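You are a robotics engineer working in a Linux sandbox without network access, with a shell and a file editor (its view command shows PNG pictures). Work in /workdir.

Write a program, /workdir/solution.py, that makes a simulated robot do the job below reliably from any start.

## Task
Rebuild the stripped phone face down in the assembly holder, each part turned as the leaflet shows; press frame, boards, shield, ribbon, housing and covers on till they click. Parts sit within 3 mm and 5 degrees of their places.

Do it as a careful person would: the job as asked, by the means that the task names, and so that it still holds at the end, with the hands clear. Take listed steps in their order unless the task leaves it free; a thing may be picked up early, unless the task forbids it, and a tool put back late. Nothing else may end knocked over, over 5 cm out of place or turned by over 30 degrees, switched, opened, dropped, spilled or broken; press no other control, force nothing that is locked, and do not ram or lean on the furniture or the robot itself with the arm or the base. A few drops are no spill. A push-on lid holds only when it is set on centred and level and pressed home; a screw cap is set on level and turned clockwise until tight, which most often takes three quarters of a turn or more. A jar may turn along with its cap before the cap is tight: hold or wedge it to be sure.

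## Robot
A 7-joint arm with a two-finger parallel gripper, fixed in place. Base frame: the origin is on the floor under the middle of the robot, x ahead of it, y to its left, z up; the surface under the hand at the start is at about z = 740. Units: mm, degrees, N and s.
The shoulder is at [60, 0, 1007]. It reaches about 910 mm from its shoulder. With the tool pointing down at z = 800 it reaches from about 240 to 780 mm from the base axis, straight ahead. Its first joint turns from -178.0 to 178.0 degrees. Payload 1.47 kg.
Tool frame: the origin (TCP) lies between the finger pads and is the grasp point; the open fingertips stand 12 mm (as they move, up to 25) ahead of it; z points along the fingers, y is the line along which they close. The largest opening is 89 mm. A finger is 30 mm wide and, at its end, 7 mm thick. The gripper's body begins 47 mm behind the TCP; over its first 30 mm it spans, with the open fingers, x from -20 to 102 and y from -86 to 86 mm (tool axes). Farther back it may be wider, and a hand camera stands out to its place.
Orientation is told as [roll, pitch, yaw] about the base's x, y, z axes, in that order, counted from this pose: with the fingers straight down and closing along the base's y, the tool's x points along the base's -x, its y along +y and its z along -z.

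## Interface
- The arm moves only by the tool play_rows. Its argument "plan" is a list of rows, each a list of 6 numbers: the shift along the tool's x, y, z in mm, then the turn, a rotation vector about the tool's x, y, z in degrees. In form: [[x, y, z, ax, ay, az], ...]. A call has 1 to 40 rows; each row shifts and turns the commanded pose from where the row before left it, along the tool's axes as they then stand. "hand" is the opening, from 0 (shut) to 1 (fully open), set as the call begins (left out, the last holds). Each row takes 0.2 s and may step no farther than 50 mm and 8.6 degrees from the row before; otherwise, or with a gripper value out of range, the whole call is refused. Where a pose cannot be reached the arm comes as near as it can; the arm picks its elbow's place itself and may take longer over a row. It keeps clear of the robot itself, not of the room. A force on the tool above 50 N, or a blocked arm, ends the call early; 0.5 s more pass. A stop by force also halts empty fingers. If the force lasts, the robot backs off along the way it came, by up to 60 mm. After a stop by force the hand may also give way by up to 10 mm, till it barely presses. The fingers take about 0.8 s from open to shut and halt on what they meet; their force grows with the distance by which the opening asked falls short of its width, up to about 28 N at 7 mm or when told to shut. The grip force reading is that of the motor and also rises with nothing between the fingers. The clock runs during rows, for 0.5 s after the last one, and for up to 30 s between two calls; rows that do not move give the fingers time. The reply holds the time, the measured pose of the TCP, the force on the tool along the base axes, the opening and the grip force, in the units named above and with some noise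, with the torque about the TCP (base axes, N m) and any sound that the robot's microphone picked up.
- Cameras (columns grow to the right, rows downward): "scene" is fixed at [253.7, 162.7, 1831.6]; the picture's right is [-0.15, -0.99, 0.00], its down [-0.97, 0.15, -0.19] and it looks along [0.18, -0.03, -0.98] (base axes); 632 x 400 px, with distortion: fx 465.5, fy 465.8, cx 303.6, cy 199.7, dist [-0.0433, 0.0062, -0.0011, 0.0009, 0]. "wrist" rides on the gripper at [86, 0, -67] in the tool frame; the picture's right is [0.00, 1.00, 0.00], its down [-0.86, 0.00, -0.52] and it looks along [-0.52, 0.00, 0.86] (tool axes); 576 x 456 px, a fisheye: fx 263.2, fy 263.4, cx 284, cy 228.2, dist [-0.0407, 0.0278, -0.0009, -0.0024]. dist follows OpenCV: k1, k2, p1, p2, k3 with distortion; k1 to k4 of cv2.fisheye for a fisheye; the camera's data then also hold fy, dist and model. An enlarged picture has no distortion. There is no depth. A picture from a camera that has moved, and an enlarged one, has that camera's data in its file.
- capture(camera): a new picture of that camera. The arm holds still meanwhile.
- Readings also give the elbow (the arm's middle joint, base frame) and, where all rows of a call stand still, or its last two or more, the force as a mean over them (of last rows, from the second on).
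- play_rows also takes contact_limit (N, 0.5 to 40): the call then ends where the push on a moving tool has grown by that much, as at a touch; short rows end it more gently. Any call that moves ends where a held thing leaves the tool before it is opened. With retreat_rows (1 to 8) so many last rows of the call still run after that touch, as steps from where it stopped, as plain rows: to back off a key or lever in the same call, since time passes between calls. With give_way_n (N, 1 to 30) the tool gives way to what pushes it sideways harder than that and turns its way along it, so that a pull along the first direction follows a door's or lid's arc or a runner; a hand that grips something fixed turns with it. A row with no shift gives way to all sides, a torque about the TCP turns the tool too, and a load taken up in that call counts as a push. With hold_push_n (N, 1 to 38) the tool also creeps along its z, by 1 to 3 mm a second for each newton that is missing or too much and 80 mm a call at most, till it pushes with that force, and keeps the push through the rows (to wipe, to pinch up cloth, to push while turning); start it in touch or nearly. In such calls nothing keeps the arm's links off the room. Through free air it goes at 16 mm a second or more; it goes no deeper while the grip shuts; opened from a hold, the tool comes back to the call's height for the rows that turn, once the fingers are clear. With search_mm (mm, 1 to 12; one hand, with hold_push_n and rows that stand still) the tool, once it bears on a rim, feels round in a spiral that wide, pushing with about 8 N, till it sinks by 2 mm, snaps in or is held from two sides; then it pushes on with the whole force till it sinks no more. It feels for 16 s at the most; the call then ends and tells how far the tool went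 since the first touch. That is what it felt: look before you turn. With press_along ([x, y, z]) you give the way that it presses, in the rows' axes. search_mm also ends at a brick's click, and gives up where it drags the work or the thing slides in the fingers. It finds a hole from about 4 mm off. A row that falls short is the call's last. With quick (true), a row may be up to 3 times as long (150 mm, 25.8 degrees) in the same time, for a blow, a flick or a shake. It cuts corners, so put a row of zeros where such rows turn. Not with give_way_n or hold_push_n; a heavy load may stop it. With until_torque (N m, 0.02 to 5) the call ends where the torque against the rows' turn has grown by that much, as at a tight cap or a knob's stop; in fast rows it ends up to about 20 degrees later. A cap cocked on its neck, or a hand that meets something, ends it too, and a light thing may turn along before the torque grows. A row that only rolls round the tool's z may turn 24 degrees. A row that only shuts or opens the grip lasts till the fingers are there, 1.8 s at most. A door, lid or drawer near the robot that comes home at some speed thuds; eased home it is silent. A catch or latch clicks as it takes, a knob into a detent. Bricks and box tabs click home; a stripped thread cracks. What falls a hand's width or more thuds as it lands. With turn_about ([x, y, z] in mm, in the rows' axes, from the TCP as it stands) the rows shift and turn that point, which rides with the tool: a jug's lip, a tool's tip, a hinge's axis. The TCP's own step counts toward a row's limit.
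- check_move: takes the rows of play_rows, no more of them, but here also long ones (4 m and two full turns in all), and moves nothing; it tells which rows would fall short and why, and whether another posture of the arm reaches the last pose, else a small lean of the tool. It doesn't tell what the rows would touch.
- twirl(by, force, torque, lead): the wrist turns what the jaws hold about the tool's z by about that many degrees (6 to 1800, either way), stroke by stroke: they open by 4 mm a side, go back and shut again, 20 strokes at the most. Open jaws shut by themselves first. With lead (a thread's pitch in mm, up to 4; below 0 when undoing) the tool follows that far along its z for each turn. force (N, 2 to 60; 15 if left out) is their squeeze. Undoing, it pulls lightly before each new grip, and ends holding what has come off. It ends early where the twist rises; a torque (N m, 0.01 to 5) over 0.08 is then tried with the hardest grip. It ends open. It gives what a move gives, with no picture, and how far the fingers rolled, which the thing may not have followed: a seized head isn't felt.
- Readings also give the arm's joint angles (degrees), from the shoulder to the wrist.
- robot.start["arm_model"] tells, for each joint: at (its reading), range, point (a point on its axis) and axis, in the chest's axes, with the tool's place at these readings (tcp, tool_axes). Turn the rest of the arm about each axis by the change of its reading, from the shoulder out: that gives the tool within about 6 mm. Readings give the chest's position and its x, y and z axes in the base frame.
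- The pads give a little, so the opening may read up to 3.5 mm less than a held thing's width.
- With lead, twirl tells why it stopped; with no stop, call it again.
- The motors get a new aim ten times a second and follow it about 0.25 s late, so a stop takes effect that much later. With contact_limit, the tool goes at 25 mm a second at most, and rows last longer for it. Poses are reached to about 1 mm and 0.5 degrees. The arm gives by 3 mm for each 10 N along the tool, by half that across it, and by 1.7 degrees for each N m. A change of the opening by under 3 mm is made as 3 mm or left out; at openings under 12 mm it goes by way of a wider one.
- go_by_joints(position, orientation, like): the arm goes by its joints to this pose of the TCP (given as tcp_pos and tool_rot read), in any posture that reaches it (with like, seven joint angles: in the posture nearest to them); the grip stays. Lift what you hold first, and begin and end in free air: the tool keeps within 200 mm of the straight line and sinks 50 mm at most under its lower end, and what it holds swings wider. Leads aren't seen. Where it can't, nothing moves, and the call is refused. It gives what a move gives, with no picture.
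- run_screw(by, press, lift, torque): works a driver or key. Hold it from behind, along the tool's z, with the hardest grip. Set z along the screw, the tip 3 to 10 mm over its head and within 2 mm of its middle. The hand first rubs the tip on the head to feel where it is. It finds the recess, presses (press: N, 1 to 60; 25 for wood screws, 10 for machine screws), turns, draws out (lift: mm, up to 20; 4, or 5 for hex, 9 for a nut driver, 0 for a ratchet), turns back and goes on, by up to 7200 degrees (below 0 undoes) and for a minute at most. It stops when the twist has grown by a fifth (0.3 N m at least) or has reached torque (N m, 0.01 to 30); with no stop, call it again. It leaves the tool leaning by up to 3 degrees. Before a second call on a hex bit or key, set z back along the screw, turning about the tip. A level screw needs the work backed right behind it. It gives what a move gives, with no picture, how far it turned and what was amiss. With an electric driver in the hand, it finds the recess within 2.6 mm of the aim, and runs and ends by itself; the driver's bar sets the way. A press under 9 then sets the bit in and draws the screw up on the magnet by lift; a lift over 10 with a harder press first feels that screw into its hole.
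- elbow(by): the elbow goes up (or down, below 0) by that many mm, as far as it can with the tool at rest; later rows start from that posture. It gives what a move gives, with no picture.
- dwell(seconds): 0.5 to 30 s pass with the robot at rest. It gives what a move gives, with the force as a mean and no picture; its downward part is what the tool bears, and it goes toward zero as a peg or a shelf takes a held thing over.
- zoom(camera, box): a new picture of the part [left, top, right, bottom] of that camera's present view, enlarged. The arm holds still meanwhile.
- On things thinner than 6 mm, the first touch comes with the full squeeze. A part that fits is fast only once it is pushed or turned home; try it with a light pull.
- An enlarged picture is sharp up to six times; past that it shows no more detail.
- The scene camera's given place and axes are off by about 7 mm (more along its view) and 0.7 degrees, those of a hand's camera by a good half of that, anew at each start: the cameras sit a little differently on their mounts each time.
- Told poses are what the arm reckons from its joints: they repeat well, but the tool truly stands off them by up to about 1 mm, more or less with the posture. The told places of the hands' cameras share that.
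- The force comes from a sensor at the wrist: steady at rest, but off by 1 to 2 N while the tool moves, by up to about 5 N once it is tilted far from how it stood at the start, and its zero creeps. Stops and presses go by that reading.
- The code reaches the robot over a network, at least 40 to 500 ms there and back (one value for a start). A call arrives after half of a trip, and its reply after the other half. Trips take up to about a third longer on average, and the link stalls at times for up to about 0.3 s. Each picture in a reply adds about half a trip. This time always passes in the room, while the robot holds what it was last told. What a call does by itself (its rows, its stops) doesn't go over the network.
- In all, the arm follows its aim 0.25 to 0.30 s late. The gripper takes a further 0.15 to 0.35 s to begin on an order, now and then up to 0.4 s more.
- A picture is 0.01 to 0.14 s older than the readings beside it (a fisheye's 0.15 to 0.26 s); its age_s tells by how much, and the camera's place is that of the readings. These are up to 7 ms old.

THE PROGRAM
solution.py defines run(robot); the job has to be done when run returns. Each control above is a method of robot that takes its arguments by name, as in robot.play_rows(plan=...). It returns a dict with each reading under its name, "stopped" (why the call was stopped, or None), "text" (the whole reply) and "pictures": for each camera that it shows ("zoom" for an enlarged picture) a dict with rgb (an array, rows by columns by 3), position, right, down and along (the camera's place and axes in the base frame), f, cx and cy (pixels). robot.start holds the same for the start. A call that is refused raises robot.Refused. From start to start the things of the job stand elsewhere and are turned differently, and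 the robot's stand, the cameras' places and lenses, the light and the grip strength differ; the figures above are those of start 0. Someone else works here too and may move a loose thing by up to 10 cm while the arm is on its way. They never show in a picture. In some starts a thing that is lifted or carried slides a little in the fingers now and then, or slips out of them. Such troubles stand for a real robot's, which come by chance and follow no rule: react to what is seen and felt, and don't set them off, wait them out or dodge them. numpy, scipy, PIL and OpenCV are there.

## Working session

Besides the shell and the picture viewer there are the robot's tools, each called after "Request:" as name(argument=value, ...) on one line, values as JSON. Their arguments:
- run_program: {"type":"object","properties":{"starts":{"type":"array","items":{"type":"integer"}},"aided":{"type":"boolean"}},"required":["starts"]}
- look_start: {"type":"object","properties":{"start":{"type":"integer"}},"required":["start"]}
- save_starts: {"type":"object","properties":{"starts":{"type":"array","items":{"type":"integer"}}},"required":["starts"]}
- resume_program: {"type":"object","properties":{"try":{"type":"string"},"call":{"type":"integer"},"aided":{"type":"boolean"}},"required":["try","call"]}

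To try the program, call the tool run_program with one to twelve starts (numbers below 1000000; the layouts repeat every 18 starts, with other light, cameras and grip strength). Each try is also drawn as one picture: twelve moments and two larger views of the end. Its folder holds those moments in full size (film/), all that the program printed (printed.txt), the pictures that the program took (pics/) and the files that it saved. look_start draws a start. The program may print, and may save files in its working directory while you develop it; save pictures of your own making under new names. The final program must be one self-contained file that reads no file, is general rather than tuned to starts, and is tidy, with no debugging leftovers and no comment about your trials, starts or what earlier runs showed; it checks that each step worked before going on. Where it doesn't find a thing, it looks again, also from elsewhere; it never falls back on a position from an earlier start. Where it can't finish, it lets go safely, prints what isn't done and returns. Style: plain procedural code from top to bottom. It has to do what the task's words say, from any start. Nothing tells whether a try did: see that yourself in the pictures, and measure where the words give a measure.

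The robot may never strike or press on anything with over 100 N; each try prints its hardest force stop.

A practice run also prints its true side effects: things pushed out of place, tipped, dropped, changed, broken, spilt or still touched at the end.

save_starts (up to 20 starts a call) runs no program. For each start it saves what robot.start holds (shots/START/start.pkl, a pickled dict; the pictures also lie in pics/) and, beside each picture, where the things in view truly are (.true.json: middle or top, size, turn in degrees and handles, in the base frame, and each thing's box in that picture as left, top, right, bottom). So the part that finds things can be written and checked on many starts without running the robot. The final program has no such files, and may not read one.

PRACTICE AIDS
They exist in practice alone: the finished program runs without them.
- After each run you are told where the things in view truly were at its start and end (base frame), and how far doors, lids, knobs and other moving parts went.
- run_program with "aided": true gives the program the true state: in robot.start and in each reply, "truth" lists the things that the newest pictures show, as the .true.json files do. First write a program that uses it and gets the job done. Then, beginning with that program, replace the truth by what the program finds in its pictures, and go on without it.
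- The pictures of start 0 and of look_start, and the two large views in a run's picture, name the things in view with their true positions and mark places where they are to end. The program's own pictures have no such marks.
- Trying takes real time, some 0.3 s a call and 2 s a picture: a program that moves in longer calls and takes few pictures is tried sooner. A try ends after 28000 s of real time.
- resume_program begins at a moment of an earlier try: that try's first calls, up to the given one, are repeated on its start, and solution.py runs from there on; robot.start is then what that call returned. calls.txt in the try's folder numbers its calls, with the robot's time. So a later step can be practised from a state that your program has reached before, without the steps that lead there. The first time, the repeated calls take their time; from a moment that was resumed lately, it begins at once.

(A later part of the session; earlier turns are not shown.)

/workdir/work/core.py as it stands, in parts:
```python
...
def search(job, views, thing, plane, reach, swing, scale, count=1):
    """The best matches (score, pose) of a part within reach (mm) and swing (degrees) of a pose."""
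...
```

```bash
cd /workdir; cp work/final.py solution.py; python3 work/dn.py 045 | head -32 | cut -c1-150; awk '/SNAP housing/{f=1} f' runs/045_start91/log.txt | grep -v "settle\|spot" | cut -c1-170 | head -90
```

```text
screen           n 12 bad 0  drop 0.5..10.3  err sd 0.13 0.20 [((0, 0), 12)]
frame            n 12 bad 0  drop 3.6..6.0  err sd 0.22 0.21 [((0, 0), 12)]
large board      n 12 bad 0  drop 6.2..7.2  err sd 0.16 0.14 [((0, 0), 9), ((90, 0), 3)]
small board      n 12 bad 0  drop 5.4..6.9  err sd 0.15 0.21 [((0, 0), 12)]
gold camera      n 12 bad 0  drop 2.8..4.0  err sd 0.11 0.05 [((0, 0), 12)]
large camera     n 12 bad 0  drop 3.3..4.3  err sd 0.10 0.08 [((0, 0), 12)]
ear speaker      n 12 bad 1  drop 2.7..4.6  err sd 0.11 0.09 [((0, 0), 12)]
      045_start89 [0.0, 6.0, -4.5, 0.0, 0.0] [0.04, 0.15, 3.58, 0.15, 0.2, -0.1] [0.03, 0.21, 0.69, -0.1, -12.2, 0.2]
selfie camera    n 12 bad 4  drop 4.7..7.2  err sd 0.10 0.08 [((0, 0), 11), ((0, 1), 1)]
      045_start90 [0.0, -8.0, -4.5, 0.0, 0.0] [-0.14, 0.03, 5.76, 0.21, 1.0, -0.0] [-0.3, -0.58, 1.22, -0.67, -24.8, -0.4]
      045_start92 [0.0, -8.0, -4.39, 0.0, 0.0] [0.15, -0.11, 5.53, -0.1, 0.9, -1.5] [-0.11, 0.42, 0.51, -0.02, -4.8, -1.0]
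      045_start95 [0.0, 11.17, -1.0, 0.0, 12.0] [0.15, 0.01, 8.8, 0.03, 0.3, -0.8] [-0.48, -0.68, 0.38, 2.05, -20.7, 1.1]
      045_start96 [0.0, -8.0, -4.24, 0.0, 0.0] [-0.05, -0.19, 5.05, -0.06, 0.8, 1.0] [-0.6, 0.37, 1.02, 0.33, -16.9, -0.4]
vibration motor  n 12 bad 0  drop 2.7..3.4  err sd 0.11 0.06 [((0, 0), 12)]
loudspeaker      n 12 bad 0  drop 2.4..3.2  err sd 0.09 0.08 [((0, 0), 12)]
headphone jack   n 12 bad 0  drop 4.6..5.9  err sd 0.12 0.08 [((0, 0), 12)]
battery          n 12 bad 0  drop 4.8..5.4  err sd 0.20 0.13 [((0, 0), 12)]
shield           n 12 bad 0  drop 4.6..5.9  err sd 0.16 0.18 [((0, 0), 12)]
ribbon           n 12 bad 0  drop 5.6..6.6  err sd 0.15 0.20 [((0, 0), 12)]
housing          n 12 bad 0  drop 2.9..3.7  err sd 0.19 0.22 [((0, 0), 12)]
back plate       n 11 bad 0  drop 6.6..8.0  err sd 0.24 0.34 [((0, 0), 11)]
lens cover       n 11 bad 0  drop 4.4..5.2  err sd 0.21 0.22 [((0, 0), 11)]

screen           down mean [-0.08  0.1 ] placed mean [-0.06 -0.06] sd [0.19 0.25] range [-0.37 -0.45] [0.32 0.29] corr 0.11 0.55 yaw sd 0.1
frame            down mean [-0.14  0.09] placed mean [-0.01 -0.1 ] sd [0.2  0.23] range [-0.3  -0.46] [0.3  0.26] corr 0.72 0.90 yaw sd 0.1
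large board      down mean [0.04 0.05] placed mean [-0.05 -0.  ] sd [0.16 0.16] range [-0.36 -0.34] [0.14 0.19] corr -0.34 0.08 yaw sd 0.5
small board      down mean [-0.06  0.01] placed mean [ 0.07 -0.03] sd [0.13 0.19] range [-0.07 -0.36] [0.34 0.32] corr -0.26 0.13 yaw sd 0.5
gold camera      down mean [-0.01 -0.01] placed mean [-0.06  0.03] sd [0.16 0.27] range [-0.32 -0.28] [0.23 0.44] corr 0.49 0.04 yaw sd 0.3
large camera     down mean [0.01 0.02] placed mean [ 0.04 -0.09] sd [0.19 0.21] range [-0.31 -0.35] [0.4  0.35] corr 0.18 -0.02 yaw sd 0.2
ear speaker      down mean [-0.01  0.01] placed mean [-0.02  0.  ] sd [0.16 0.23] range [-0.26 -0.36] [0.23 0.35] corr -0.21 0.25 yaw sd 0.3
selfie camera    down mean [-0.01 -0.06] placed mean [-0.17 -0.16] sd [0.08 0.37] range [-0.3 -0.6] [-0.01  0.48] corr -0.64 -0.01 yaw sd 0.4
vibration motor  down mean [-0.01 -0.03] placed mean [ 0.05 -0.05] sd [0.14 0.2 ] range [-0.08 -0.32] [0.35 0.3 ] corr -0.63 -0.16 yaw sd 0.2
 544  1253 SNAP housing
 548  1290 sight back plate 0.81 0.74 (457.82 -373.89 754.53 | -95.54 | -0.1 -0.2) #79
 548  1290 grip (0.00 0.00 -8.00 | 0.00 | 0.0 0.0) True 7.24
 551  1310 gripped 65.90 28.30 [0.8, 0.2, 0.0]
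 552  1310 held back plate 0.88 0.88 (-0.19 -0.22 -12.15 | 0.20 | 0.2 -0.1) #80
 554  1312 TEXT ['stopped in row 12: the held thing left the tool; the commanded pose is now the measured one']
 555  1316 LOST back plate (482.18 -126.82 808.64 | -92.10 | -0.1 0.2) 54.00
 559  1329 sight back plate 0.17 0.27 (476.72 -118.95 754.41 | -88.57 | 2.6 4.2) #81
 561  1344 guesses back plate [(0.78, 484.0, -188.0, -88), (0.35, 445.0, -188.0, 92), (0.27, 399.0, -150.0, -76)]
 565  1353 sight back plate 0.63 0.75 (485.47 -186.41 749.88 | -87.61 | -0.2 14.8) #82
 565  1353 drag? 0.00 0.00 (160.91 37.59 8.99 | -60.00 | 0.1 -0.0) (174.79 45.59 -8.58 | 2.43 | 0.0 -0.1)
 572  1386 sight back plate 0.59 0.81 (485.42 -186.66 750.04 | -87.56 | -0.2 15.2) #83
 572  1386 drag? 1.20 0.00 (161.16 37.54 9.29 | -90.00 | 0.1 0.0) (173.18 37.54 -8.58 | 2.48 | 0.0 -0.1)
 579  1416 sight back plate 0.59 0.79 (485.39 -186.36 750.11 | -87.56 | -0.1 15.3) #84
 579  1416 drag? 5.70 0.00 (160.86 37.51 9.35 | -15.00 | 0.0 -0.1) (169.94 71.31 -8.58 | 2.47 | 0.0 -0.1)
 586  1461 sight back plate 0.67 0.91 (485.42 -186.69 750.33 | -87.56 | -0.1 15.4) #85
 586  1461 drag? 6.99 0.00 (161.20 37.54 9.61 | 30.00 | -0.0 -0.1) (157.21 44.47 -3.20 | 2.48 | 0.0 -0.1)
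 588  1476 touched -5.96
 589  1479 dragged -5.96 [-0.4, -0.7, 2.9]
 594  1492 sight back plate 0.61 0.92 (491.89 -184.64 750.35 | -85.05 | -0.0 15.7) #86
 594  1492 drag? 11.15 11.15 (159.14 44.01 9.72 | -135.00 | 0.0 0.0) (167.64 35.52 -3.18 | 4.99 | -0.0 -0.1)
 601  1521 sight back plate 0.60 0.78 (491.77 -184.41 750.31 | -85.06 | -0.1 15.5) #87
 601  1521 drag? 12.86 12.86 (158.91 43.89 9.62 | 180.00 | -0.0 0.1) (158.93 27.89 -3.19 | 4.98 | -0.0 -0.1)
 608  1558 sight back plate 0.54 0.39 (491.42 -183.43 741.92 | -85.10 | -0.3 0.2) #88
 610  1570 guesses back plate [(0.79, 491.0, -183.0, -84), (0.35, 452.0, -189.0, 99), (0.27, 423.0, -302.0, -4)]
 614  1578 sight back plate 0.60 0.89 (491.82 -184.76 750.53 | -85.07 | -0.0 15.5) #89
 614  1578 drag? 15.74 15.74 (159.26 43.94 9.76 | 75.00 | -0.1 -0.0) (147.68 47.04 -3.21 | 4.97 | -0.0 -0.1)
 616  1592 touched -4.91
 617  1596 dragged -5.21 [0.7, -1.0, 3.2]
 622  1611 sight back plate 0.48 0.34 (494.87 -171.37 741.60 | -84.77 | 0.0 0.1) #90
 624  1622 guesses back plate [(0.74, 495.0, -171.0, -84), (0.4, 453.0, -172.0, 91), (0.36, 485.0, -133.0, -75)]
 628  1634 sight back plate 0.45 0.36 (495.18 -171.30 741.65 | -84.76 | 0.1 0.1) #91
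 632  1653 sight back plate 0.25 0.31 (457.89 -176.77 751.95 | 95.11 | 0.1 -22.3) #92
 636  1675 sight back plate 0.19 0.30 (481.67 -120.35 730.33 | -82.09 | 7.7 4.9) #93
 661  1705 guesses back plate [(0.79, 494.0, -172.0, -84), (0.4, 458.0, -142.0, 1), (0.38, 450.0, -174.0, 90), (0.35, 483.0, -133.0, -75)]
 665  1720 sight back plate 0.60 0.78 (495.27 -173.38 752.67 | -84.77 | -0.3 19.9) #94
 665  1720 drag? 17.27 17.27 (147.87 47.38 14.65 | 105.00 | -0.1 0.0) (136.29 44.27 -3.22 | 5.27 | -0.0 -0.1)
 672  1756 sight back plate 0.64 0.92 (495.11 -173.43 752.71 | -84.67 | -0.1 20.0) #95
 672  1756 drag? 20.00 20.00 (147.92 47.22 14.58 | -90.00 | 0.1 0.0) (163.95 47.22 -8.59 | 5.37 | -0.0 -0.1)
 679  1785 sight back plate 0.50 0.89 (495.24 -173.48 752.96 | -84.64 | -0.2 20.2) #96
 679  1785 drag? 20.00 20.00 (147.97 47.35 14.93 | -60.00 | 0.1 -0.0) (161.85 55.35 -8.59 | 5.40 | -0.0 -0.1)
 686  1810 sight back plate 0.52 0.88 (495.27 -173.47 752.97 | -84.64 | -0.1 20.4) #97
 686  1810 drag? 25.79 20.00 (147.96 47.38 14.99 | 30.00 | -0.0 -0.1) (141.98 57.77 -3.21 | 5.40 | -0.0 -0.1)
 693  1846 sight back plate 0.51 0.72 (495.21 -173.24 752.73 | -84.33 | -0.1 20.2) #98
 693  1846 drag? 26.81 20.00 (147.73 47.31 14.67 | -0.00 | 0.0 -0.1) (147.75 82.32 -3.20 | 5.71 | -0.0 -0.1)
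 700  1894 sight back plate 0.64 0.92 (495.44 -173.46 753.15 | -84.39 | 0.1 20.4) #99
 700  1894 drag? 32.68 32.68 (147.95 47.54 15.11 | -135.00 | 0.0 0.0) (156.46 39.06 -3.20 | 5.65 | -0.0 -0.1)
 707  1920 sight back plate 0.52 0.85 (495.28 -173.67 752.86 | -84.37 | -0.0 20.3) #100
 707  1920 drag? 35.31 35.31 (148.16 47.39 14.74 | 180.00 | -0.0 0.1) (148.18 31.39 -3.21 | 5.67 | -0.0 -0.1)
 714  1947 sight back plate 0.45 0.37 (495.95 -171.22 742.08 | -84.36 | 0.1 1.6) #101
 716  1959 guesses back plate [(0.77, 494.0, -172.0, -83), (0.38, 444.0, -173.0, 91), (0.35, 484.0, -132.0, -74)]
 720  1968 sight back plate 0.46 0.36 (495.15 -171.39 741.51 | -84.35 | 0.1 0.2) #102
 724  1987 sight back plate 0.24 0.17 (456.36 -173.43 751.32 | 91.22 | -6.2 -13.7) #103
 728  2010 sight back plate 0.19 0.33 (482.84 -130.68 744.70 | -76.28 | 0.0 0.2) #104
 736  2033 UNTANGLE [-93.4, 14.7, 138.6, 115.0, -11.9, 63.4, 9.2] [35.2, -27.2, 3.8, 125.8, 1.9, 81.3, -1.5]
 756  2048 guesses back plate [(0.81, 494.0, -172.0, -84), (0.37, 450.0, -174.0, 90), (0.35, 486.0, -132.0, -75), (0.34, 473.0, -272.0, -95)]
 760  2064 sight back plate 0.66 0.94 (495.10 -173.59 752.57 | -84.39 | -0.1 20.3) #105
 760  2064 drag? 35.74 35.74 (148.08 47.21 14.49 | 75.00 | -0.1 -0.0) (136.51 50.31 -3.22 | 5.65 | -0.0 -0.1)
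 763  2079 FAIL Traceback (most recent call last):   File "solution.py", line 1694, in run     if install(job, stage) > 1 and stage.on is FRAME:        ~~~~~~~^^^^^^^^^^^
```

View /workdir/runs/045_start91/film.png

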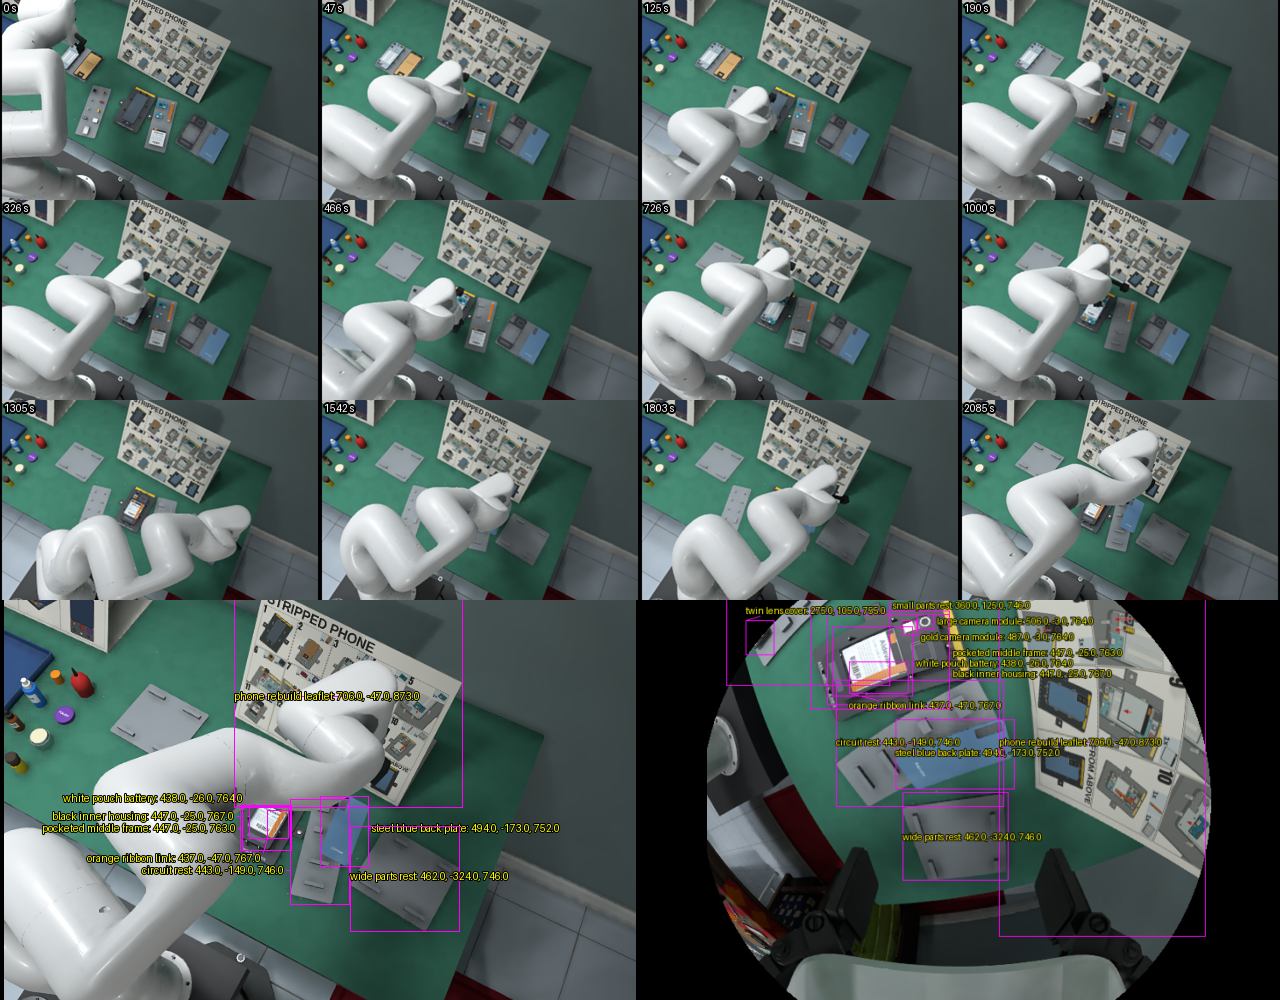

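```bash
cd /workdir; for d in runs/045_*; do echo $d; awk '/SNAP ear speaker/{f=1} /SNAP selfie/{f=0} f' $d/log.txt | grep -E "sight|held|placed|prod end|coax|gripped|PINCH" | cut -c12-125 | head -8; done | head -120
```

```text
runs/045_start88
sight selfie camera 0.84 0.75 (487.62 -73.73 745.27 | -79.23 | 0.0 0.1) #38
gripped 8.20 28.00 [-0.5, 0.7, -0.7]
sight selfie camera 0.87 0.95 (361.93 23.97 745.35 | -89.60 | -0.0 -0.0) #39
gripped 8.20 28.10 [-0.4, 0.7, -0.5]
held selfie camera 0.90 0.90 (0.25 7.63 -20.60 | -0.14 | 1.1 -0.3) #40
held selfie camera 0.98 0.98 (0.22 7.81 -20.23 | -0.17 | 0.7 -0.2) #41
sight selfie camera 0.84 0.88 (558.58 25.65 766.59 | -89.68 | 0.0 -0.1) #42
placed selfie camera 2 (-0.15 -0.27 0.09 | 0.56 | -0.1 0.2) 0 
runs/045_start89
sight gold camera 0.89 0.95 (486.33 -2.27 766.86 | -89.01 | -0.0 0.1) #34
placed gold camera 0 (0.08 -0.09 0.06 | 0.81 | -0.0 0.1) 0 
sight large camera 0.73 0.86 (504.19 -2.36 766.79 | -89.31 | 0.0 0.1) #35
placed large camera 0 (0.03 -0.23 0.10 | 0.00 | 0.2 0.1) 0 
sight ear speaker 0.94 0.82 (507.86 -42.06 765.28 | -90.04 | -0.3 0.1) #36
placed ear speaker 0 (0.14 0.41 0.01 | -0.17 | 0.0 0.1) 0 
sight selfie camera 0.77 1.00 (313.73 -62.14 745.40 | -67.10 | -0.0 -0.0) #37
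gripped 8.00 27.30 [0.0, -0.6, -0.1]
runs/045_start90
sight selfie camera 0.75 0.97 (379.75 91.64 746.11 | -88.03 | 0.1 -0.0) #33
gripped 8.00 28.20 [-0.1, -1.1, 0.4]
held selfie camera 1.00 1.00 (0.14 7.91 -20.54 | 0.11 | 0.7 0.7) #34
held selfie camera 1.00 1.00 (0.12 7.96 -20.47 | 0.14 | 0.9 0.2) #35
sight selfie camera 0.77 0.87 (558.84 76.49 767.97 | -90.47 | -24.9 -0.2) #36
placed selfie camera 1 (-0.30 -0.58 1.22 | -0.67 | -24.8 -0.4) 0 
prod end (-0.48 -0.35 0.60 | 0.20 | -0.0 -0.1) False [-1.4, -1.0, 0.7]
sight selfie camera 0.83 0.91 (560.45 76.63 766.60 | -90.11 | -0.1 -0.1) #37
runs/045_start91
sight selfie camera 0.89 1.00 (491.47 70.53 745.34 | -89.97 | -0.1 0.0) #37
gripped 8.10 28.00 [0.6, 0.0, 0.8]
held selfie camera 1.00 1.00 (-0.07 7.89 -20.46 | -0.01 | 0.9 -0.8) #38
held selfie camera 1.00 1.00 (-0.07 8.03 -20.30 | 0.00 | 0.9 -0.7) #39
sight selfie camera 0.89 0.81 (509.32 -23.67 766.87 | -89.83 | 0.0 0.1) #40
placed selfie camera 1 (-0.01 -0.60 -0.61 | 0.13 | -0.0 0.1) 0 
runs/045_start92
sight selfie camera 0.87 1.00 (485.94 204.47 750.09 | -49.39 | -0.0 -0.0) #35
gripped 8.00 27.90 [0.3, 0.0, 0.4]
held selfie camera 0.99 0.99 (-0.23 7.75 -20.68 | -0.05 | 0.5 -1.5) #36
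held selfie camera 1.00 1.00 (-0.25 7.82 -20.56 | -0.10 | 0.6 -1.4) #37
sight selfie camera 0.87 0.87 (508.78 75.51 766.47 | -89.53 | -0.1 -0.1) #38
placed selfie camera 1 (-0.11 0.42 0.51 | -0.02 | -4.8 -1.0) 0 
prod end (-0.24 -0.73 -0.18 | 0.00 | -0.0 0.2) False [0.1, 0.0, 0.4]
sight selfie camera 0.86 0.88 (509.28 75.79 766.37 | -89.96 | -0.1 -0.1) #39
runs/045_start93
sight selfie camera 0.90 0.99 (305.99 273.67 744.92 | -45.53 | -0.0 -0.0) #36
gripped 7.90 28.20 [-0.4, -0.4, -0.2]
held selfie camera 0.99 0.99 (-0.27 7.95 -20.54 | 0.04 | -0.3 0.5) #37
held selfie camera 1.00 1.00 (-0.26 7.97 -20.51 | -0.02 | 0.6 -0.5) #38
sight selfie camera 0.86 0.88 (445.03 413.54 765.95 | -45.40 | -0.2 -0.1) #39
placed selfie camera 1 (-0.21 0.28 0.21 | 0.28 | 0.1 -0.0) 0 
runs/045_start94
sight selfie camera 0.87 1.00 (342.77 236.70 744.99 | -44.92 | 0.1 -0.1) #36
gripped 8.00 28.10 [0.1, 0.1, -0.3]
held selfie camera 1.00 1.00 (-0.13 7.50 -20.63 | 0.00 | 0.6 -0.9) #37
held selfie camera 1.00 1.00 (-0.12 7.56 -20.54 | 0.06 | 0.9 -1.0) #38
sight selfie camera 0.89 0.89 (480.80 377.12 766.19 | -44.67 | 0.0 0.1) #39
placed selfie camera 1 (-0.30 -0.60 -0.67 | 0.41 | -0.0 0.1) 0 
runs/045_start95
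sight selfie camera 0.81 1.00 (477.49 432.92 744.63 | -87.43 | 0.0 0.0) #33
gripped 8.10 28.00 [-0.1, 0.5, 0.8]
held selfie camera 1.00 1.00 (0.15 -9.79 -21.09 | 0.10 | -11.4 -0.4) #34
held selfie camera 1.00 1.00 (0.16 -9.58 -20.86 | 0.19 | -11.7 -0.7) #35
sight selfie camera 0.85 0.99 (552.31 377.21 766.32 | -42.74 | -21.5 1.0) #36
placed selfie camera 1 (-0.48 -0.68 0.38 | 2.05 | -20.7 1.1) 0 
prod end (-0.41 -0.42 0.37 | -0.19 | 0.1 0.0) False [0.2, 0.2, 0.5]
sight selfie camera 0.87 0.91 (553.41 378.51 765.97 | -45.52 | -0.1 0.1) #37
runs/045_start96
sight selfie camera 0.81 0.99 (174.99 468.89 744.54 | -44.05 | 0.0 0.0) #33
gripped 8.10 27.90 [-0.1, 0.8, -0.3]
held selfie camera 0.92 0.92 (0.01 7.93 -21.15 | 0.11 | 1.5 1.2) #34
held selfie camera 1.00 1.00 (0.01 8.17 -20.84 | 0.14 | 0.8 1.1) #35
sight selfie camera 0.81 0.95 (481.97 449.26 767.41 | -44.72 | -15.5 -0.3) #36
placed selfie camera 1 (-0.60 0.37 1.02 | 0.33 | -16.9 -0.4) 0 
prod end (-0.47 -0.24 0.23 | 0.06 | -0.1 0.2) False [-1.5, -0.4, 0.8]
sight selfie camera 0.86 0.91 (482.59 449.34 765.95 | -43.65 | -0.0 -0.1) #37
runs/045_start97
sight selfie camera 0.90 1.00 (568.88 -71.26 744.11 | -90.03 | -0.1 -0.1) #36
gripped 8.20 27.00 [0.1, 0.1, 0.0]
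held selfie camera 0.96 0.96 (0.12 8.44 -21.43 | -0.03 | 0.9 0.1) #37
held selfie camera 1.00 1.00 (0.12 8.58 -21.25 | -0.04 | 0.7 0.5) #38
sight selfie camera 0.86 0.87 (558.47 26.02 765.70 | -89.93 | -0.1 -0.1) #39
placed selfie camera 1 (-0.18 -0.12 0.11 | 0.25 | 0.0 0.1) 0 
runs/045_start98
sight selfie camera 0.89 1.00 (499.42 120.23 745.59 | -89.99 | 0.0 -0.0) #36
gripped 8.00 28.50 [0.0, 0.2, 1.2]
held selfie camera 0.99 0.99 (0.04 7.33 -21.12 | 0.01 | 1.2 0.2) #37
held selfie camera 1.00 1.00 (0.06 7.44 -20.96 | 0.04 | 0.7 0.7) #38
sight selfie camera 0.85 0.88 (508.96 25.71 766.78 | -89.92 | 0.0 -0.1) #39
placed selfie camera 1 (-0.22 -0.01 0.19 | 0.22 | -0.1 0.1) 0 
runs/045_start99
sight selfie camera 0.87 1.00 (444.84 442.43 746.36 | -37.76 | 0.1 0.0) #33
gripped 7.90 28.30 [0.5, 1.0, 0.6]
held selfie camera 1.00 1.00 (-0.21 7.43 -21.48 | -0.00 | 1.2 0.7) #34
held selfie camera 1.00 1.00 (-0.20 7.58 -21.28 | 0.02 | 0.7 1.0) #35
sight selfie camera 0.84 0.91 (375.63 487.11 767.64 | -44.80 | -0.0 -0.0) #36
placed selfie camera 1 (-0.18 0.48 -0.18 | 0.11 | -0.1 -0.1) 0 
```

```bash
cd /workdir; python3 - <<'EOF'
import glob,re,collections,numpy as np
R=collections.defaultdict(list)
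for d in sorted(glob.glob('runs/045_*')):
    L=open(d+'/log.txt').read().split('\n');n=0
    for i,l in enumerate(L):
        if 'RECHECK' in l:
            n+=1;name=l.split('RECHECK ')[1];seg=[]
            for k in L[i+1:]:
                seg.append(k)
                if ' placed ' in k: break
            s=[k for k in seg if ' sight ' in k]
            m=re.search(r'sight [a-z ]+ (\S+) (\S+)',s[0]);p=re.search(r'\((\S+) (\S+) (\S+) \| (\S+) \| (\S+) (\S+)\)',seg[-1])
            nxt=[k for k in L[i+1+len(seg):] if k.strip()][0]
            R[name].append(list(map(float,m.groups()))+list(map(float,p.groups())))
            if len(s)>1 or not ('RECHECK' in nxt or 'spot' in nxt): print(d,name,len(s),seg[-1][11:90],'|',nxt[11:60])
    print(d,n,end='; ')
print()
for n,r in R.items():
    r=np.array(r);print('%-16s n %d score min %.2f share min %.2f  xy max %.2f z %.2f..%.2f yaw %.1f tilt %.1f'%(n,len(r),r[:,0].min(),r[:,1].min(),np.hypot(r[:,2],r[:,3]).max(),r[:,4].min(),r[:,4].max(),abs(r[:,5]).max(),np.hypot(r[:,6],r[:,7]).max()))
EOF
cat work/resume.py; grep -h "LOST\|SLID\|NOPICK\|NOTE\|SHORT\|UNTANGLE\|stopped" runs/045_*/log.txt | cut -c1-120 | grep -v "the push on\|touch" | head -30
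```

```text
runs/045_start88 headphone jack 1 placed headphone jack 0 (0.23 -1.39 0.29 | 0.35 | -0.1 0.3) 0  | coax [1.98 0.33] (4.00 0.00 0.00 | -0.00 | 0.0 0.
runs/045_start88 loudspeaker 1 placed loudspeaker 0 (-0.26 -1.56 0.49 | 0.05 | -0.0 0.2) 0  | coax [ 2.15 -0.35] (-6.00 0.00 0.00 | -0.00 | 0.0
runs/045_start88 vibration motor 1 placed vibration motor 0 (0.07 -1.58 0.38 | 0.44 | -0.0 0.0) 0  | coax [2.18 0.1 ] (-2.00 4.00 0.00 | 90.00 | 0.0 0
runs/045_start88 25; runs/045_start89 10; runs/045_start90 11; runs/045_start91 7; runs/045_start92 11; runs/045_start93 7; runs/045_start94 7; runs/045_start95 11; runs/045_start96 11; runs/045_start97 7; runs/045_start98 vibration motor 1 placed vibration motor 0 (-0.01 -1.54 -0.22 | 0.11 | -0.1 -0.1) 0  | coax [2.15 0.03] (-2.00 4.00 0.00 | 90.00 | 0.0 0
runs/045_start98 14; runs/045_start99 7; 
gold camera      n 21 score min 0.87 share min 0.80  xy max 0.57 z -0.15..0.13 yaw 0.8 tilt 0.4
large camera     n 21 score min 0.63 share min 0.78  xy max 0.50 z 0.01..0.39 yaw 0.9 tilt 0.4
ear speaker      n 21 score min 0.89 share min 0.79  xy max 0.43 z -0.15..0.09 yaw 0.8 tilt 1.5
selfie camera    n 20 score min 0.84 share min 0.83  xy max 0.77 z -0.60..0.30 yaw 1.8 tilt 2.9
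vibration motor  n 15 score min 0.66 share min 0.76  xy max 1.58 z -0.22..0.38 yaw 0.5 tilt 0.4
loudspeaker      n 15 score min 0.70 share min 0.75  xy max 1.58 z -0.21..0.49 yaw 1.0 tilt 0.4
headphone jack   n 15 score min 0.68 share min 0.74  xy max 1.41 z -0.32..0.32 yaw 0.8 tilt 3.4
"""usage: resume.py RUN NAME  -> writes work/t_state.py with the job state embedded"""
import sys,pickle,base64,zlib
sys.path.insert(0,'/workdir/work')
run,name=sys.argv[1:3]
d=pickle.load(open(f'/workdir/runs/{run}/job_{name}.pkl','rb'))
d['sectors']={b:[] for b in d['sectors']}
import numpy as np
d.setdefault('clips',0);d['fisheye']=dict(d['fisheye']);d['fisheye']['rgb']=np.zeros_like(d['fisheye']['rgb'])
open('/workdir/work/t_state.py','w').write('\nimport base64,zlib\n_STATE=pickle.loads(zlib.decompress(base64.b64decode(%r)))\n'%base64.b64encode(zlib.compress(pickle.dumps(d))).decode()+'''
def restore(robot):
    job = _L['job'] = SimpleNamespace(robot=Spy(robot), log=LOG, **_STATE)
    job.placed = [s for s in STAGES if s.part.name in job.placed]
    note(job, robot.start)
    return job
''')
for l in open(f'/workdir/runs/{run}/log.txt'):
    if 'SNAP '+name.replace('_',' ') in l: print(l)
 107   222 NOPICK None
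 338   809 SHORT 0.82 3.23
 455  1049 UNTANGLE [81.8, 3.5, -74.4, 146.0, 6.3, 33.0, 2.2] [10.0, -27.0, -2.5, 125.8, -1.0, 81.3, 1.2]
 253   647 SLID ear speaker (-0.05 0.03 -1.89 | 0.02 | 0.5 0.2)
 373   864 SLID headphone jack (0.04 0.06 -1.21 | 0.13 | 0.1 0.4)
 554  1312 TEXT ['stopped in row 12: the held thing left the tool; the commanded pose is now the measured one']
 555  1316 LOST back plate (482.18 -126.82 808.64 | -92.10 | -0.1 0.2) 54.00
 736  2033 UNTANGLE [-93.4, 14.7, 138.6, 115.0, -11.9, 63.4, 9.2] [35.2, -27.2, 3.8, 125.8, 1.9, 81.3, -1.5]
 559  1379 SLID back plate (-0.25 0.02 0.61 | -0.24 | -0.6 0.0)
 517  1205 TEXT ['stopped in row 11: the held thing left the tool; the commanded pose is now the measured one']
 518  1210 LOST housing (435.54 335.59 807.60 | -43.30 | -0.3 0.0) 53.90
  73   142 SLID screen (0.01 0.01 -2.58 | -0.01 | -0.0 0.2)
 191   448 SLID gold camera (0.02 0.02 -1.75 | 0.02 | -0.2 -0.0)
```

```bash
cd /workdir; awk '/SNAP shield/{f=1} /SNAP housing/{f=0} f' runs/045_start88/log.txt | grep -E "base|placed|coax|touched|dragged" | cut -c12-105 | head -64;  echo; awk '/SNAP ribbon/{f=1} /SNAP housing/{f=0} f' runs/045_start98/log.txt | grep -E "base|placed|coax|touched|dragged" | cut -c12-105 | sed -n 13,36p
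```

```text
base frame 0.93 0.93 (0.08 0.07 0.01 | -0.08 | 0.0 0.0)
base frame 0.86 0.86 (-0.16 -0.07 -0.06 | 0.15 | 0.0 -0.0)
base frame 0.86 0.86 (-0.11 0.01 0.02 | -0.07 | -0.0 -0.0)
base frame 0.95 0.95 (0.16 0.10 0.00 | -0.11 | -0.0 0.0)
placed ribbon 1 (-0.04 0.09 1.73 | -0.11 | -0.0 -0.5) -1 
base frame 0.89 0.89 (0.25 -0.10 -0.00 | -0.01 | 0.0 -0.0)
base frame 0.85 0.85 (-0.02 -0.03 0.02 | -0.00 | -0.0 -0.0)
base frame 0.96 0.96 (0.04 0.15 0.01 | -0.03 | -0.0 0.0)
placed ribbon 2 (-0.12 -0.09 0.34 | -0.17 | -0.1 0.2) 0 
base frame 0.92 0.92 (0.27 0.02 0.02 | 0.06 | 0.0 -0.0)
base frame 0.86 0.86 (-0.02 -0.07 0.01 | -0.08 | 0.0 -0.0)
base frame 0.94 0.94 (-0.13 0.04 0.00 | -0.03 | 0.0 0.0)
placed gold camera 0 (-0.10 -0.22 0.06 | -0.11 | -0.1 0.3) 0 
base frame 0.85 0.85 (-0.14 0.10 -0.01 | -0.02 | 0.0 -0.0)
base frame 0.92 0.92 (-0.10 0.04 -0.00 | -0.08 | -0.0 0.0)
base frame 0.89 0.89 (0.17 -0.07 0.00 | 0.07 | 0.0 0.0)
placed large camera 0 (0.36 -0.34 0.20 | 0.52 | 0.1 0.1) 0 
base frame 0.91 0.91 (-0.24 0.00 -0.02 | -0.14 | -0.0 0.0)
base frame 0.95 0.95 (-0.06 0.03 0.00 | 0.06 | -0.0 -0.0)
base frame 0.91 0.91 (0.24 -0.07 0.00 | 0.11 | 0.0 0.0)
placed ear speaker 0 (0.10 -0.10 0.03 | 0.21 | -0.2 0.0) 0 
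base frame 0.89 0.89 (0.04 -0.09 0.03 | 0.13 | 0.0 -0.0)
base frame 0.94 0.94 (-0.06 0.02 0.01 | -0.05 | 0.0 -0.0)
base frame 0.81 0.82 (-0.46 -0.03 0.00 | 0.08 | 0.0 0.0)
placed selfie camera 0 (0.44 -0.52 -0.48 | 0.52 | -0.1 0.1) 0 
base frame 0.89 0.89 (-0.06 -0.16 -0.02 | 0.01 | 0.0 -0.0)
base frame 0.88 0.88 (-0.04 0.13 0.00 | -0.00 | 0.0 0.0)
base frame 0.97 0.97 (0.10 -0.18 0.00 | -0.01 | -0.0 0.0)
placed vibration motor 0 (0.22 0.15 -0.09 | 0.31 | -0.1 -0.0) 0 
base frame 0.93 0.93 (0.11 0.20 -0.03 | 0.06 | 0.0 -0.0)
base frame 0.92 0.92 (-0.03 0.02 0.01 | -0.03 | -0.0 -0.0)
base frame 0.96 0.96 (0.14 -0.02 0.00 | -0.05 | -0.0 0.0)
placed loudspeaker 0 (0.05 -0.06 -0.11 | -0.00 | -0.2 0.1) 0 
base frame 0.78 0.85 (0.12 1.78 0.02 | -0.12 | -0.0 -0.0)
base frame 0.86 0.90 (0.04 -1.57 0.01 | -0.06 | -0.0 -0.0)
base frame 0.40 0.60 (-0.39 0.85 0.01 | 0.08 | -0.0 -0.0)
placed headphone jack 0 (0.23 -1.39 0.29 | 0.35 | -0.1 0.3) 0 
coax [1.98 0.33] (4.00 0.00 0.00 | -0.00 | 0.0 0.0) 0.20
touched -0.39
dragged -0.89 [-3.9, -0.6, 5.5]
base frame 0.77 0.90 (-0.25 -0.93 0.03 | 0.01 | -0.0 0.0)
base frame 0.94 0.94 (0.07 0.10 -0.01 | -0.09 | 0.0 0.0)
base frame 0.97 0.97 (0.07 -0.11 -0.00 | 0.16 | 0.0 0.0)
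placed headphone jack 1 (0.15 0.46 0.10 | 0.29 | -0.1 0.0) 0 
base frame 0.77 0.77 (0.03 0.03 -0.02 | 0.08 | -0.0 -0.0)
base frame 0.91 0.91 (-0.07 0.07 -0.00 | -0.06 | -0.0 0.0)
base frame 0.97 0.98 (0.29 -0.11 0.00 | -0.05 | 0.0 0.0)
placed gold camera 0 (-0.11 -0.18 0.10 | -0.05 | -0.1 0.4) 0 
base frame 0.80 0.80 (-0.00 -0.00 -0.01 | -0.11 | -0.0 -0.0)
base frame 0.93 0.93 (-0.06 0.02 -0.00 | -0.04 | -0.0 0.0)
base frame 0.89 0.89 (0.17 -0.28 0.00 | 0.09 | -0.0 0.0)
placed large camera 0 (0.34 -0.34 0.13 | 0.22 | -0.0 0.3) 0 
base frame 0.70 0.70 (-0.23 0.14 -0.01 | -0.14 | -0.0 0.0)
base frame 0.96 0.96 (0.03 0.04 0.00 | 0.13 | -0.0 -0.0)
base frame 0.93 0.93 (0.42 -0.34 0.00 | 0.15 | 0.0 0.0)
placed ear speaker 0 (0.11 -0.09 0.02 | 0.19 | -0.2 0.1) 0 
base frame 0.86 0.86 (-0.11 -0.22 0.02 | 0.09 | 0.0 0.0)
base frame 0.92 0.92 (-0.00 0.05 -0.02 | -0.02 | -0.0 0.0)
base frame 0.84 0.84 (0.81 -0.18 -0.00 | 0.11 | -0.0 0.0)
placed selfie camera 0 (-0.05 -0.31 -0.02 | 0.17 | -0.1 0.2) 0 
base frame 0.88 0.89 (0.51 -0.18 -0.03 | 0.07 | 0.0 -0.0)
base frame 0.87 0.87 (-0.03 0.03 0.00 | -0.02 | -0.0 -0.0)
base frame 0.96 0.96 (0.08 -0.04 0.00 | 0.01 | -0.0 0.0)
placed vibration motor 0 (0.19 0.21 -0.00 | 0.23 | -0.1 0.1) 0 

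base frame 0.79 0.79 (0.18 0.17 0.02 | 0.04 | 0.0 -0.0)
base frame 0.97 0.97 (-0.06 0.03 0.01 | -0.04 | 0.0 -0.0)
base frame 0.83 0.83 (0.19 -0.30 -0.00 | -0.02 | -0.0 -0.0)
placed selfie camera 0 (-0.07 -0.17 0.17 | 0.14 | -0.1 0.0) 0 
base frame 0.81 0.82 (-0.40 1.20 -0.05 | -0.02 | 0.0 -0.0)
base frame 0.83 0.83 (0.01 0.62 0.00 | -0.08 | -0.0 -0.0)
base frame 0.89 0.89 (0.11 -0.08 0.00 | 0.03 | 0.0 0.0)
placed vibration motor 0 (-0.01 -1.54 -0.22 | 0.11 | -0.1 -0.1) 0 
coax [2.15 0.03] (-2.00 4.00 0.00 | 90.00 | 0.0 0.0) 0.34
touched -0.03
dragged 0.17 [-1.5, -0.7, 4.2]
base frame 0.89 0.90 (0.15 -0.52 0.05 | -0.04 | -0.0 0.0)
base frame 0.86 0.86 (0.05 0.03 0.00 | -0.01 | 0.0 -0.0)
base frame 0.98 0.98 (-0.13 -0.05 0.00 | 0.05 | -0.0 -0.0)
placed vibration motor 1 (-0.05 0.07 -0.15 | 0.38 | 0.0 -0.2) 0 
base frame 0.91 0.91 (-0.03 0.13 0.00 | 0.04 | -0.0 -0.0)
base frame 0.88 0.88 (0.01 0.05 -0.00 | -0.05 | 0.0 0.0)
base frame 0.97 0.97 (0.02 -0.20 0.00 | 0.03 | -0.0 0.0)
placed loudspeaker 0 (0.08 -0.01 -0.14 | 0.31 | -0.1 0.0) 0 
base frame 0.90 0.90 (0.10 -0.15 0.02 | 0.00 | -0.0 -0.0)
base frame 0.89 0.89 (0.05 0.03 0.01 | -0.08 | -0.0 -0.0)
base frame 0.98 0.98 (-0.02 -0.02 -0.00 | 0.10 | -0.0 0.0)
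placed headphone jack 0 (-0.13 -0.38 0.17 | 0.01 | -0.4 -3.3) 0 
base frame 0.71 0.71 (0.02 0.01 -0.02 | -0.06 | -0.0 -0.0)
```

```bash
cd /workdir; cat > work/hy.py <<'EOF'
import glob,re,sys,numpy as np,collections
R=collections.defaultdict(list)
P=r'\((\S+) (\S+) (\S+) \| (\S+) \| (\S+) (\S+)\)'
for d in sorted(sum((glob.glob('/workdir/runs/%s_*'%r) for r in sys.argv[1:]),[])):
    try:L=open(d+'/log.txt').read().split('\n')
    except: continue
    H=[];dn=None
    for l in L:
        m=re.search(r' grip '+P,l)
        if m: g=list(map(float,m.groups()));H=[];dn=None
        m=re.search(r' held ([a-z ]+) \S+ \S+ '+P,l)
        if m: name=m.group(1);H.append(list(map(float,m.groups()[1:])))
        m=re.search(r' down \w+ '+P,l)
        if m: dn=list(map(float,m.groups()))
        m=re.search(r' placed ([a-z ]+) \d+ '+P,l)
        if m and dn and len(H)==2 and g[3]==0 and g[4]==0:
            R[name].append(g+H[0]+H[1]+dn+list(map(float,m.groups()[1:])));dn=None
for n,r in R.items():
    r=np.array(r);g,h1,h2,dn,p=[r[:,6*i:6*i+6] for i in range(5)]
    ok=(abs(h2[:,2]-h1[:,2])<0.7)
    d=(h2-h1)[ok];miss=(p[:,4]<-4.5).sum(),(p[:,4]>4.5).sum(),(p[:,5]<-4.5).sum(),(p[:,5]>4.5).sum()
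    print('%-16s n %2d shift %4.1f  h1y-exp %5.2f±%.2f  h2-h1 y %5.2f±%.2f z %5.2f±%.2f pitch %4.1f  placed-down x %5.2f y %5.2f±%.2f  miss -y+y+x-x %s'%(n,len(r),g[:,1].mean(),(h1[:,1]+g[:,1]).mean(),(h1[:,1]+g[:,1]).std(),d[:,1].mean(),d[:,1].std(),d[:,2].mean(),d[:,2].std(),h2[:,4].mean(),(p-dn)[:,0].mean(),(p-dn)[:,1].mean(),(p-dn)[:,1].std(),tuple(map(int,miss))))
EOF
python3 work/hy.py 041 042 044; echo; python3 work/hy.py 045
```

```text
screen           n 27 shift  0.0  h1y-exp -0.10±0.32  h2-h1 y  0.02±0.03 z  0.09±0.14 pitch -0.0  placed-down x -0.01 y -0.13±0.20  miss -y+y+x-x (0, 0, 0, 0)
frame            n 27 shift  0.0  h1y-exp -0.03±0.27  h2-h1 y  0.02±0.03 z  0.09±0.12 pitch  0.0  placed-down x -0.02 y -0.13±0.23  miss -y+y+x-x (0, 0, 0, 0)
large board      n 21 shift  7.3  h1y-exp -0.21±0.27  h2-h1 y  0.03±0.03 z  0.02±0.03 pitch -0.1  placed-down x  0.07 y -0.08±0.24  miss -y+y+x-x (0, 0, 0, 0)
small board      n 27 shift  0.3  h1y-exp -0.05±0.33  h2-h1 y  0.01±0.01 z  0.02±0.03 pitch -0.1  placed-down x  0.03 y -0.05±0.31  miss -y+y+x-x (0, 0, 0, 0)
gold camera      n 25 shift  7.0  h1y-exp -0.17±0.35  h2-h1 y  0.01±0.01 z  0.03±0.03 pitch -0.3  placed-down x  0.03 y -0.09±0.36  miss -y+y+x-x (3, 0, 0, 0)
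large camera     n 27 shift -5.1  h1y-exp -0.06±0.41  h2-h1 y  0.06±0.03 z  0.06±0.04 pitch  0.1  placed-down x -0.00 y  0.02±0.32  miss -y+y+x-x (0, 0, 0, 0)
ear speaker      n 27 shift -2.8  h1y-exp  0.01±0.36  h2-h1 y  0.05±0.05 z  0.04±0.07 pitch -0.2  placed-down x -0.14 y -0.05±0.29  miss -y+y+x-x (0, 0, 0, 4)
selfie camera    n 26 shift -8.1  h1y-exp  0.09±0.32  h2-h1 y  0.11±0.07 z  0.12±0.17 pitch  0.8  placed-down x -0.14 y  0.02±0.42  miss -y+y+x-x (1, 0, 0, 0)
vibration motor  n 26 shift  0.0  h1y-exp -0.51±0.37  h2-h1 y -0.28±0.11 z -0.25±0.12 pitch  1.7  placed-down x  0.01 y  0.11±0.35  miss -y+y+x-x (0, 2, 3, 2)
loudspeaker      n 27 shift  7.5  h1y-exp  0.05±0.37  h2-h1 y  0.00±0.02 z  0.01±0.03 pitch -0.5  placed-down x -0.02 y -0.13±0.36  miss -y+y+x-x (2, 0, 0, 1)
headphone jack   n 25 shift  6.9  h1y-exp -0.02±0.29  h2-h1 y  0.03±0.02 z  0.03±0.02 pitch -0.2  placed-down x -0.08 y  0.09±0.72  miss -y+y+x-x (0, 1, 1, 1)
battery          n 24 shift  2.9  h1y-exp -0.06±0.32  h2-h1 y  0.01±0.07 z -0.00±0.08 pitch  0.0  placed-down x -0.08 y -0.09±0.21  miss -y+y+x-x (0, 0, 0, 0)
shield           n 24 shift  2.0  h1y-exp -0.11±0.30  h2-h1 y -0.01±0.01 z  0.01±0.03 pitch -0.0  placed-down x  0.08 y  0.05±0.32  miss -y+y+x-x (0, 0, 0, 0)
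ribbon           n 24 shift  3.2  h1y-exp  0.03±0.45  h2-h1 y  0.04±0.04 z  0.05±0.13 pitch -0.0  placed-down x  0.09 y -0.01±0.26  miss -y+y+x-x (0, 0, 0, 0)
housing          n 24 shift  0.0  h1y-exp -0.17±0.32  h2-h1 y  0.01±0.02 z  0.11±0.17 pitch -0.0  placed-down x  0.00 y -0.22±0.22  miss -y+y+x-x (0, 0, 0, 0)
back plate       n 24 shift -2.5  h1y-exp -0.08±0.42  h2-h1 y  0.01±0.02 z  0.14±0.20 pitch -0.0  placed-down x -0.08 y -0.36±0.37  miss -y+y+x-x (0, 0, 0, 0)
lens cover       n 24 shift  0.0  h1y-exp -0.39±0.35  h2-h1 y  0.00±0.01 z  0.00±0.02 pitch -0.0  placed-down x  0.09 y -0.25±0.24  miss -y+y+x-x (0, 0, 0, 0)

screen           n 12 shift  0.0  h1y-exp -0.06±0.22  h2-h1 y  0.01±0.03 z  0.12±0.13 pitch  0.0  placed-down x  0.02 y -0.16±0.22  miss -y+y+x-x (0, 0, 0, 0)
frame            n 12 shift  0.0  h1y-exp  0.04±0.38  h2-h1 y  0.01±0.02 z  0.10±0.13 pitch  0.1  placed-down x  0.13 y -0.19±0.10  miss -y+y+x-x (0, 0, 0, 0)
large board      n  9 shift  7.2  h1y-exp -0.29±0.40  h2-h1 y  0.04±0.02 z  0.03±0.02 pitch -0.1  placed-down x  0.05 y -0.11±0.21  miss -y+y+x-x (0, 0, 0, 0)
small board      n 12 shift  0.1  h1y-exp -0.10±0.29  h2-h1 y  0.01±0.01 z  0.03±0.04 pitch -0.1  placed-down x  0.13 y -0.04±0.26  miss -y+y+x-x (0, 0, 0, 0)
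gold camera      n 12 shift  6.9  h1y-exp  0.02±0.32  h2-h1 y  0.02±0.02 z  0.02±0.02 pitch -0.3  placed-down x -0.05 y  0.03±0.27  miss -y+y+x-x (0, 0, 0, 0)
large camera     n 12 shift -5.0  h1y-exp -0.09±0.41  h2-h1 y  0.06±0.03 z  0.03±0.12 pitch  0.0  placed-down x  0.03 y -0.11±0.23  miss -y+y+x-x (0, 0, 0, 0)
ear speaker      n 12 shift -3.0  h1y-exp -0.06±0.42  h2-h1 y  0.04±0.05 z  0.04±0.05 pitch  0.0  placed-down x -0.02 y  0.00±0.22  miss -y+y+x-x (1, 0, 0, 0)
selfie camera    n 11 shift -7.9  h1y-exp -0.09±0.34  h2-h1 y  0.11±0.06 z  0.16±0.10 pitch  0.8  placed-down x -0.21 y -0.02±0.45  miss -y+y+x-x (3, 0, 0, 0)
vibration motor  n 12 shift  0.0  h1y-exp -0.01±0.34  h2-h1 y -0.00±0.02 z -0.01±0.03 pitch  0.0  placed-down x  0.06 y -0.02±0.22  miss -y+y+x-x (0, 0, 0, 0)
loudspeaker      n 12 shift  7.3  h1y-exp  0.02±0.47  h2-h1 y  0.02±0.02 z  0.03±0.03 pitch -0.3  placed-down x  0.07 y -0.20±0.27  miss -y+y+x-x (0, 0, 0, 0)
headphone jack   n 12 shift  6.7  h1y-exp -0.03±0.29  h2-h1 y  0.03±0.02 z  0.04±0.02 pitch -0.1  placed-down x -0.02 y -0.07±0.34  miss -y+y+x-x (0, 0, 0, 0)
battery          n 12 shift  2.6  h1y-exp -0.11±0.35  h2-h1 y -0.02±0.07 z -0.04±0.08 pitch  0.0  placed-down x  0.06 y -0.12±0.24  miss -y+y+x-x (0, 0, 0, 0)
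shield           n 12 shift  2.0  h1y-exp -0.07±0.26  h2-h1 y -0.00±0.01 z  0.01±0.03 pitch -0.1  placed-down x  0.10 y  0.02±0.24  miss -y+y+x-x (0, 0, 0, 0)
ribbon           n 12 shift  3.2  h1y-exp  0.02±0.40  h2-h1 y  0.04±0.03 z  0.08±0.04 pitch -0.0  placed-down x  0.01 y  0.02±0.21  miss -y+y+x-x (0, 0, 0, 0)
housing          n 12 shift  0.0  h1y-exp -0.08±0.35  h2-h1 y  0.01±0.01 z  0.17±0.17 pitch  0.1  placed-down x  0.14 y -0.17±0.26  miss -y+y+x-x (0, 0, 0, 0)
back plate       n 11 shift -4.6  h1y-exp -0.02±0.24  h2-h1 y  0.02±0.03 z  0.21±0.22 pitch  0.0  placed-down x -0.22 y -0.67±0.47  miss -y+y+x-x (0, 0, 0, 0)
lens cover       n 11 shift  0.0  h1y-exp -0.14±0.28  h2-h1 y  0.01±0.01 z  0.03±0.02 pitch  0.1  placed-down x  0.03 y -0.25±0.24  miss -y+y+x-x (0, 0, 0, 0)
```

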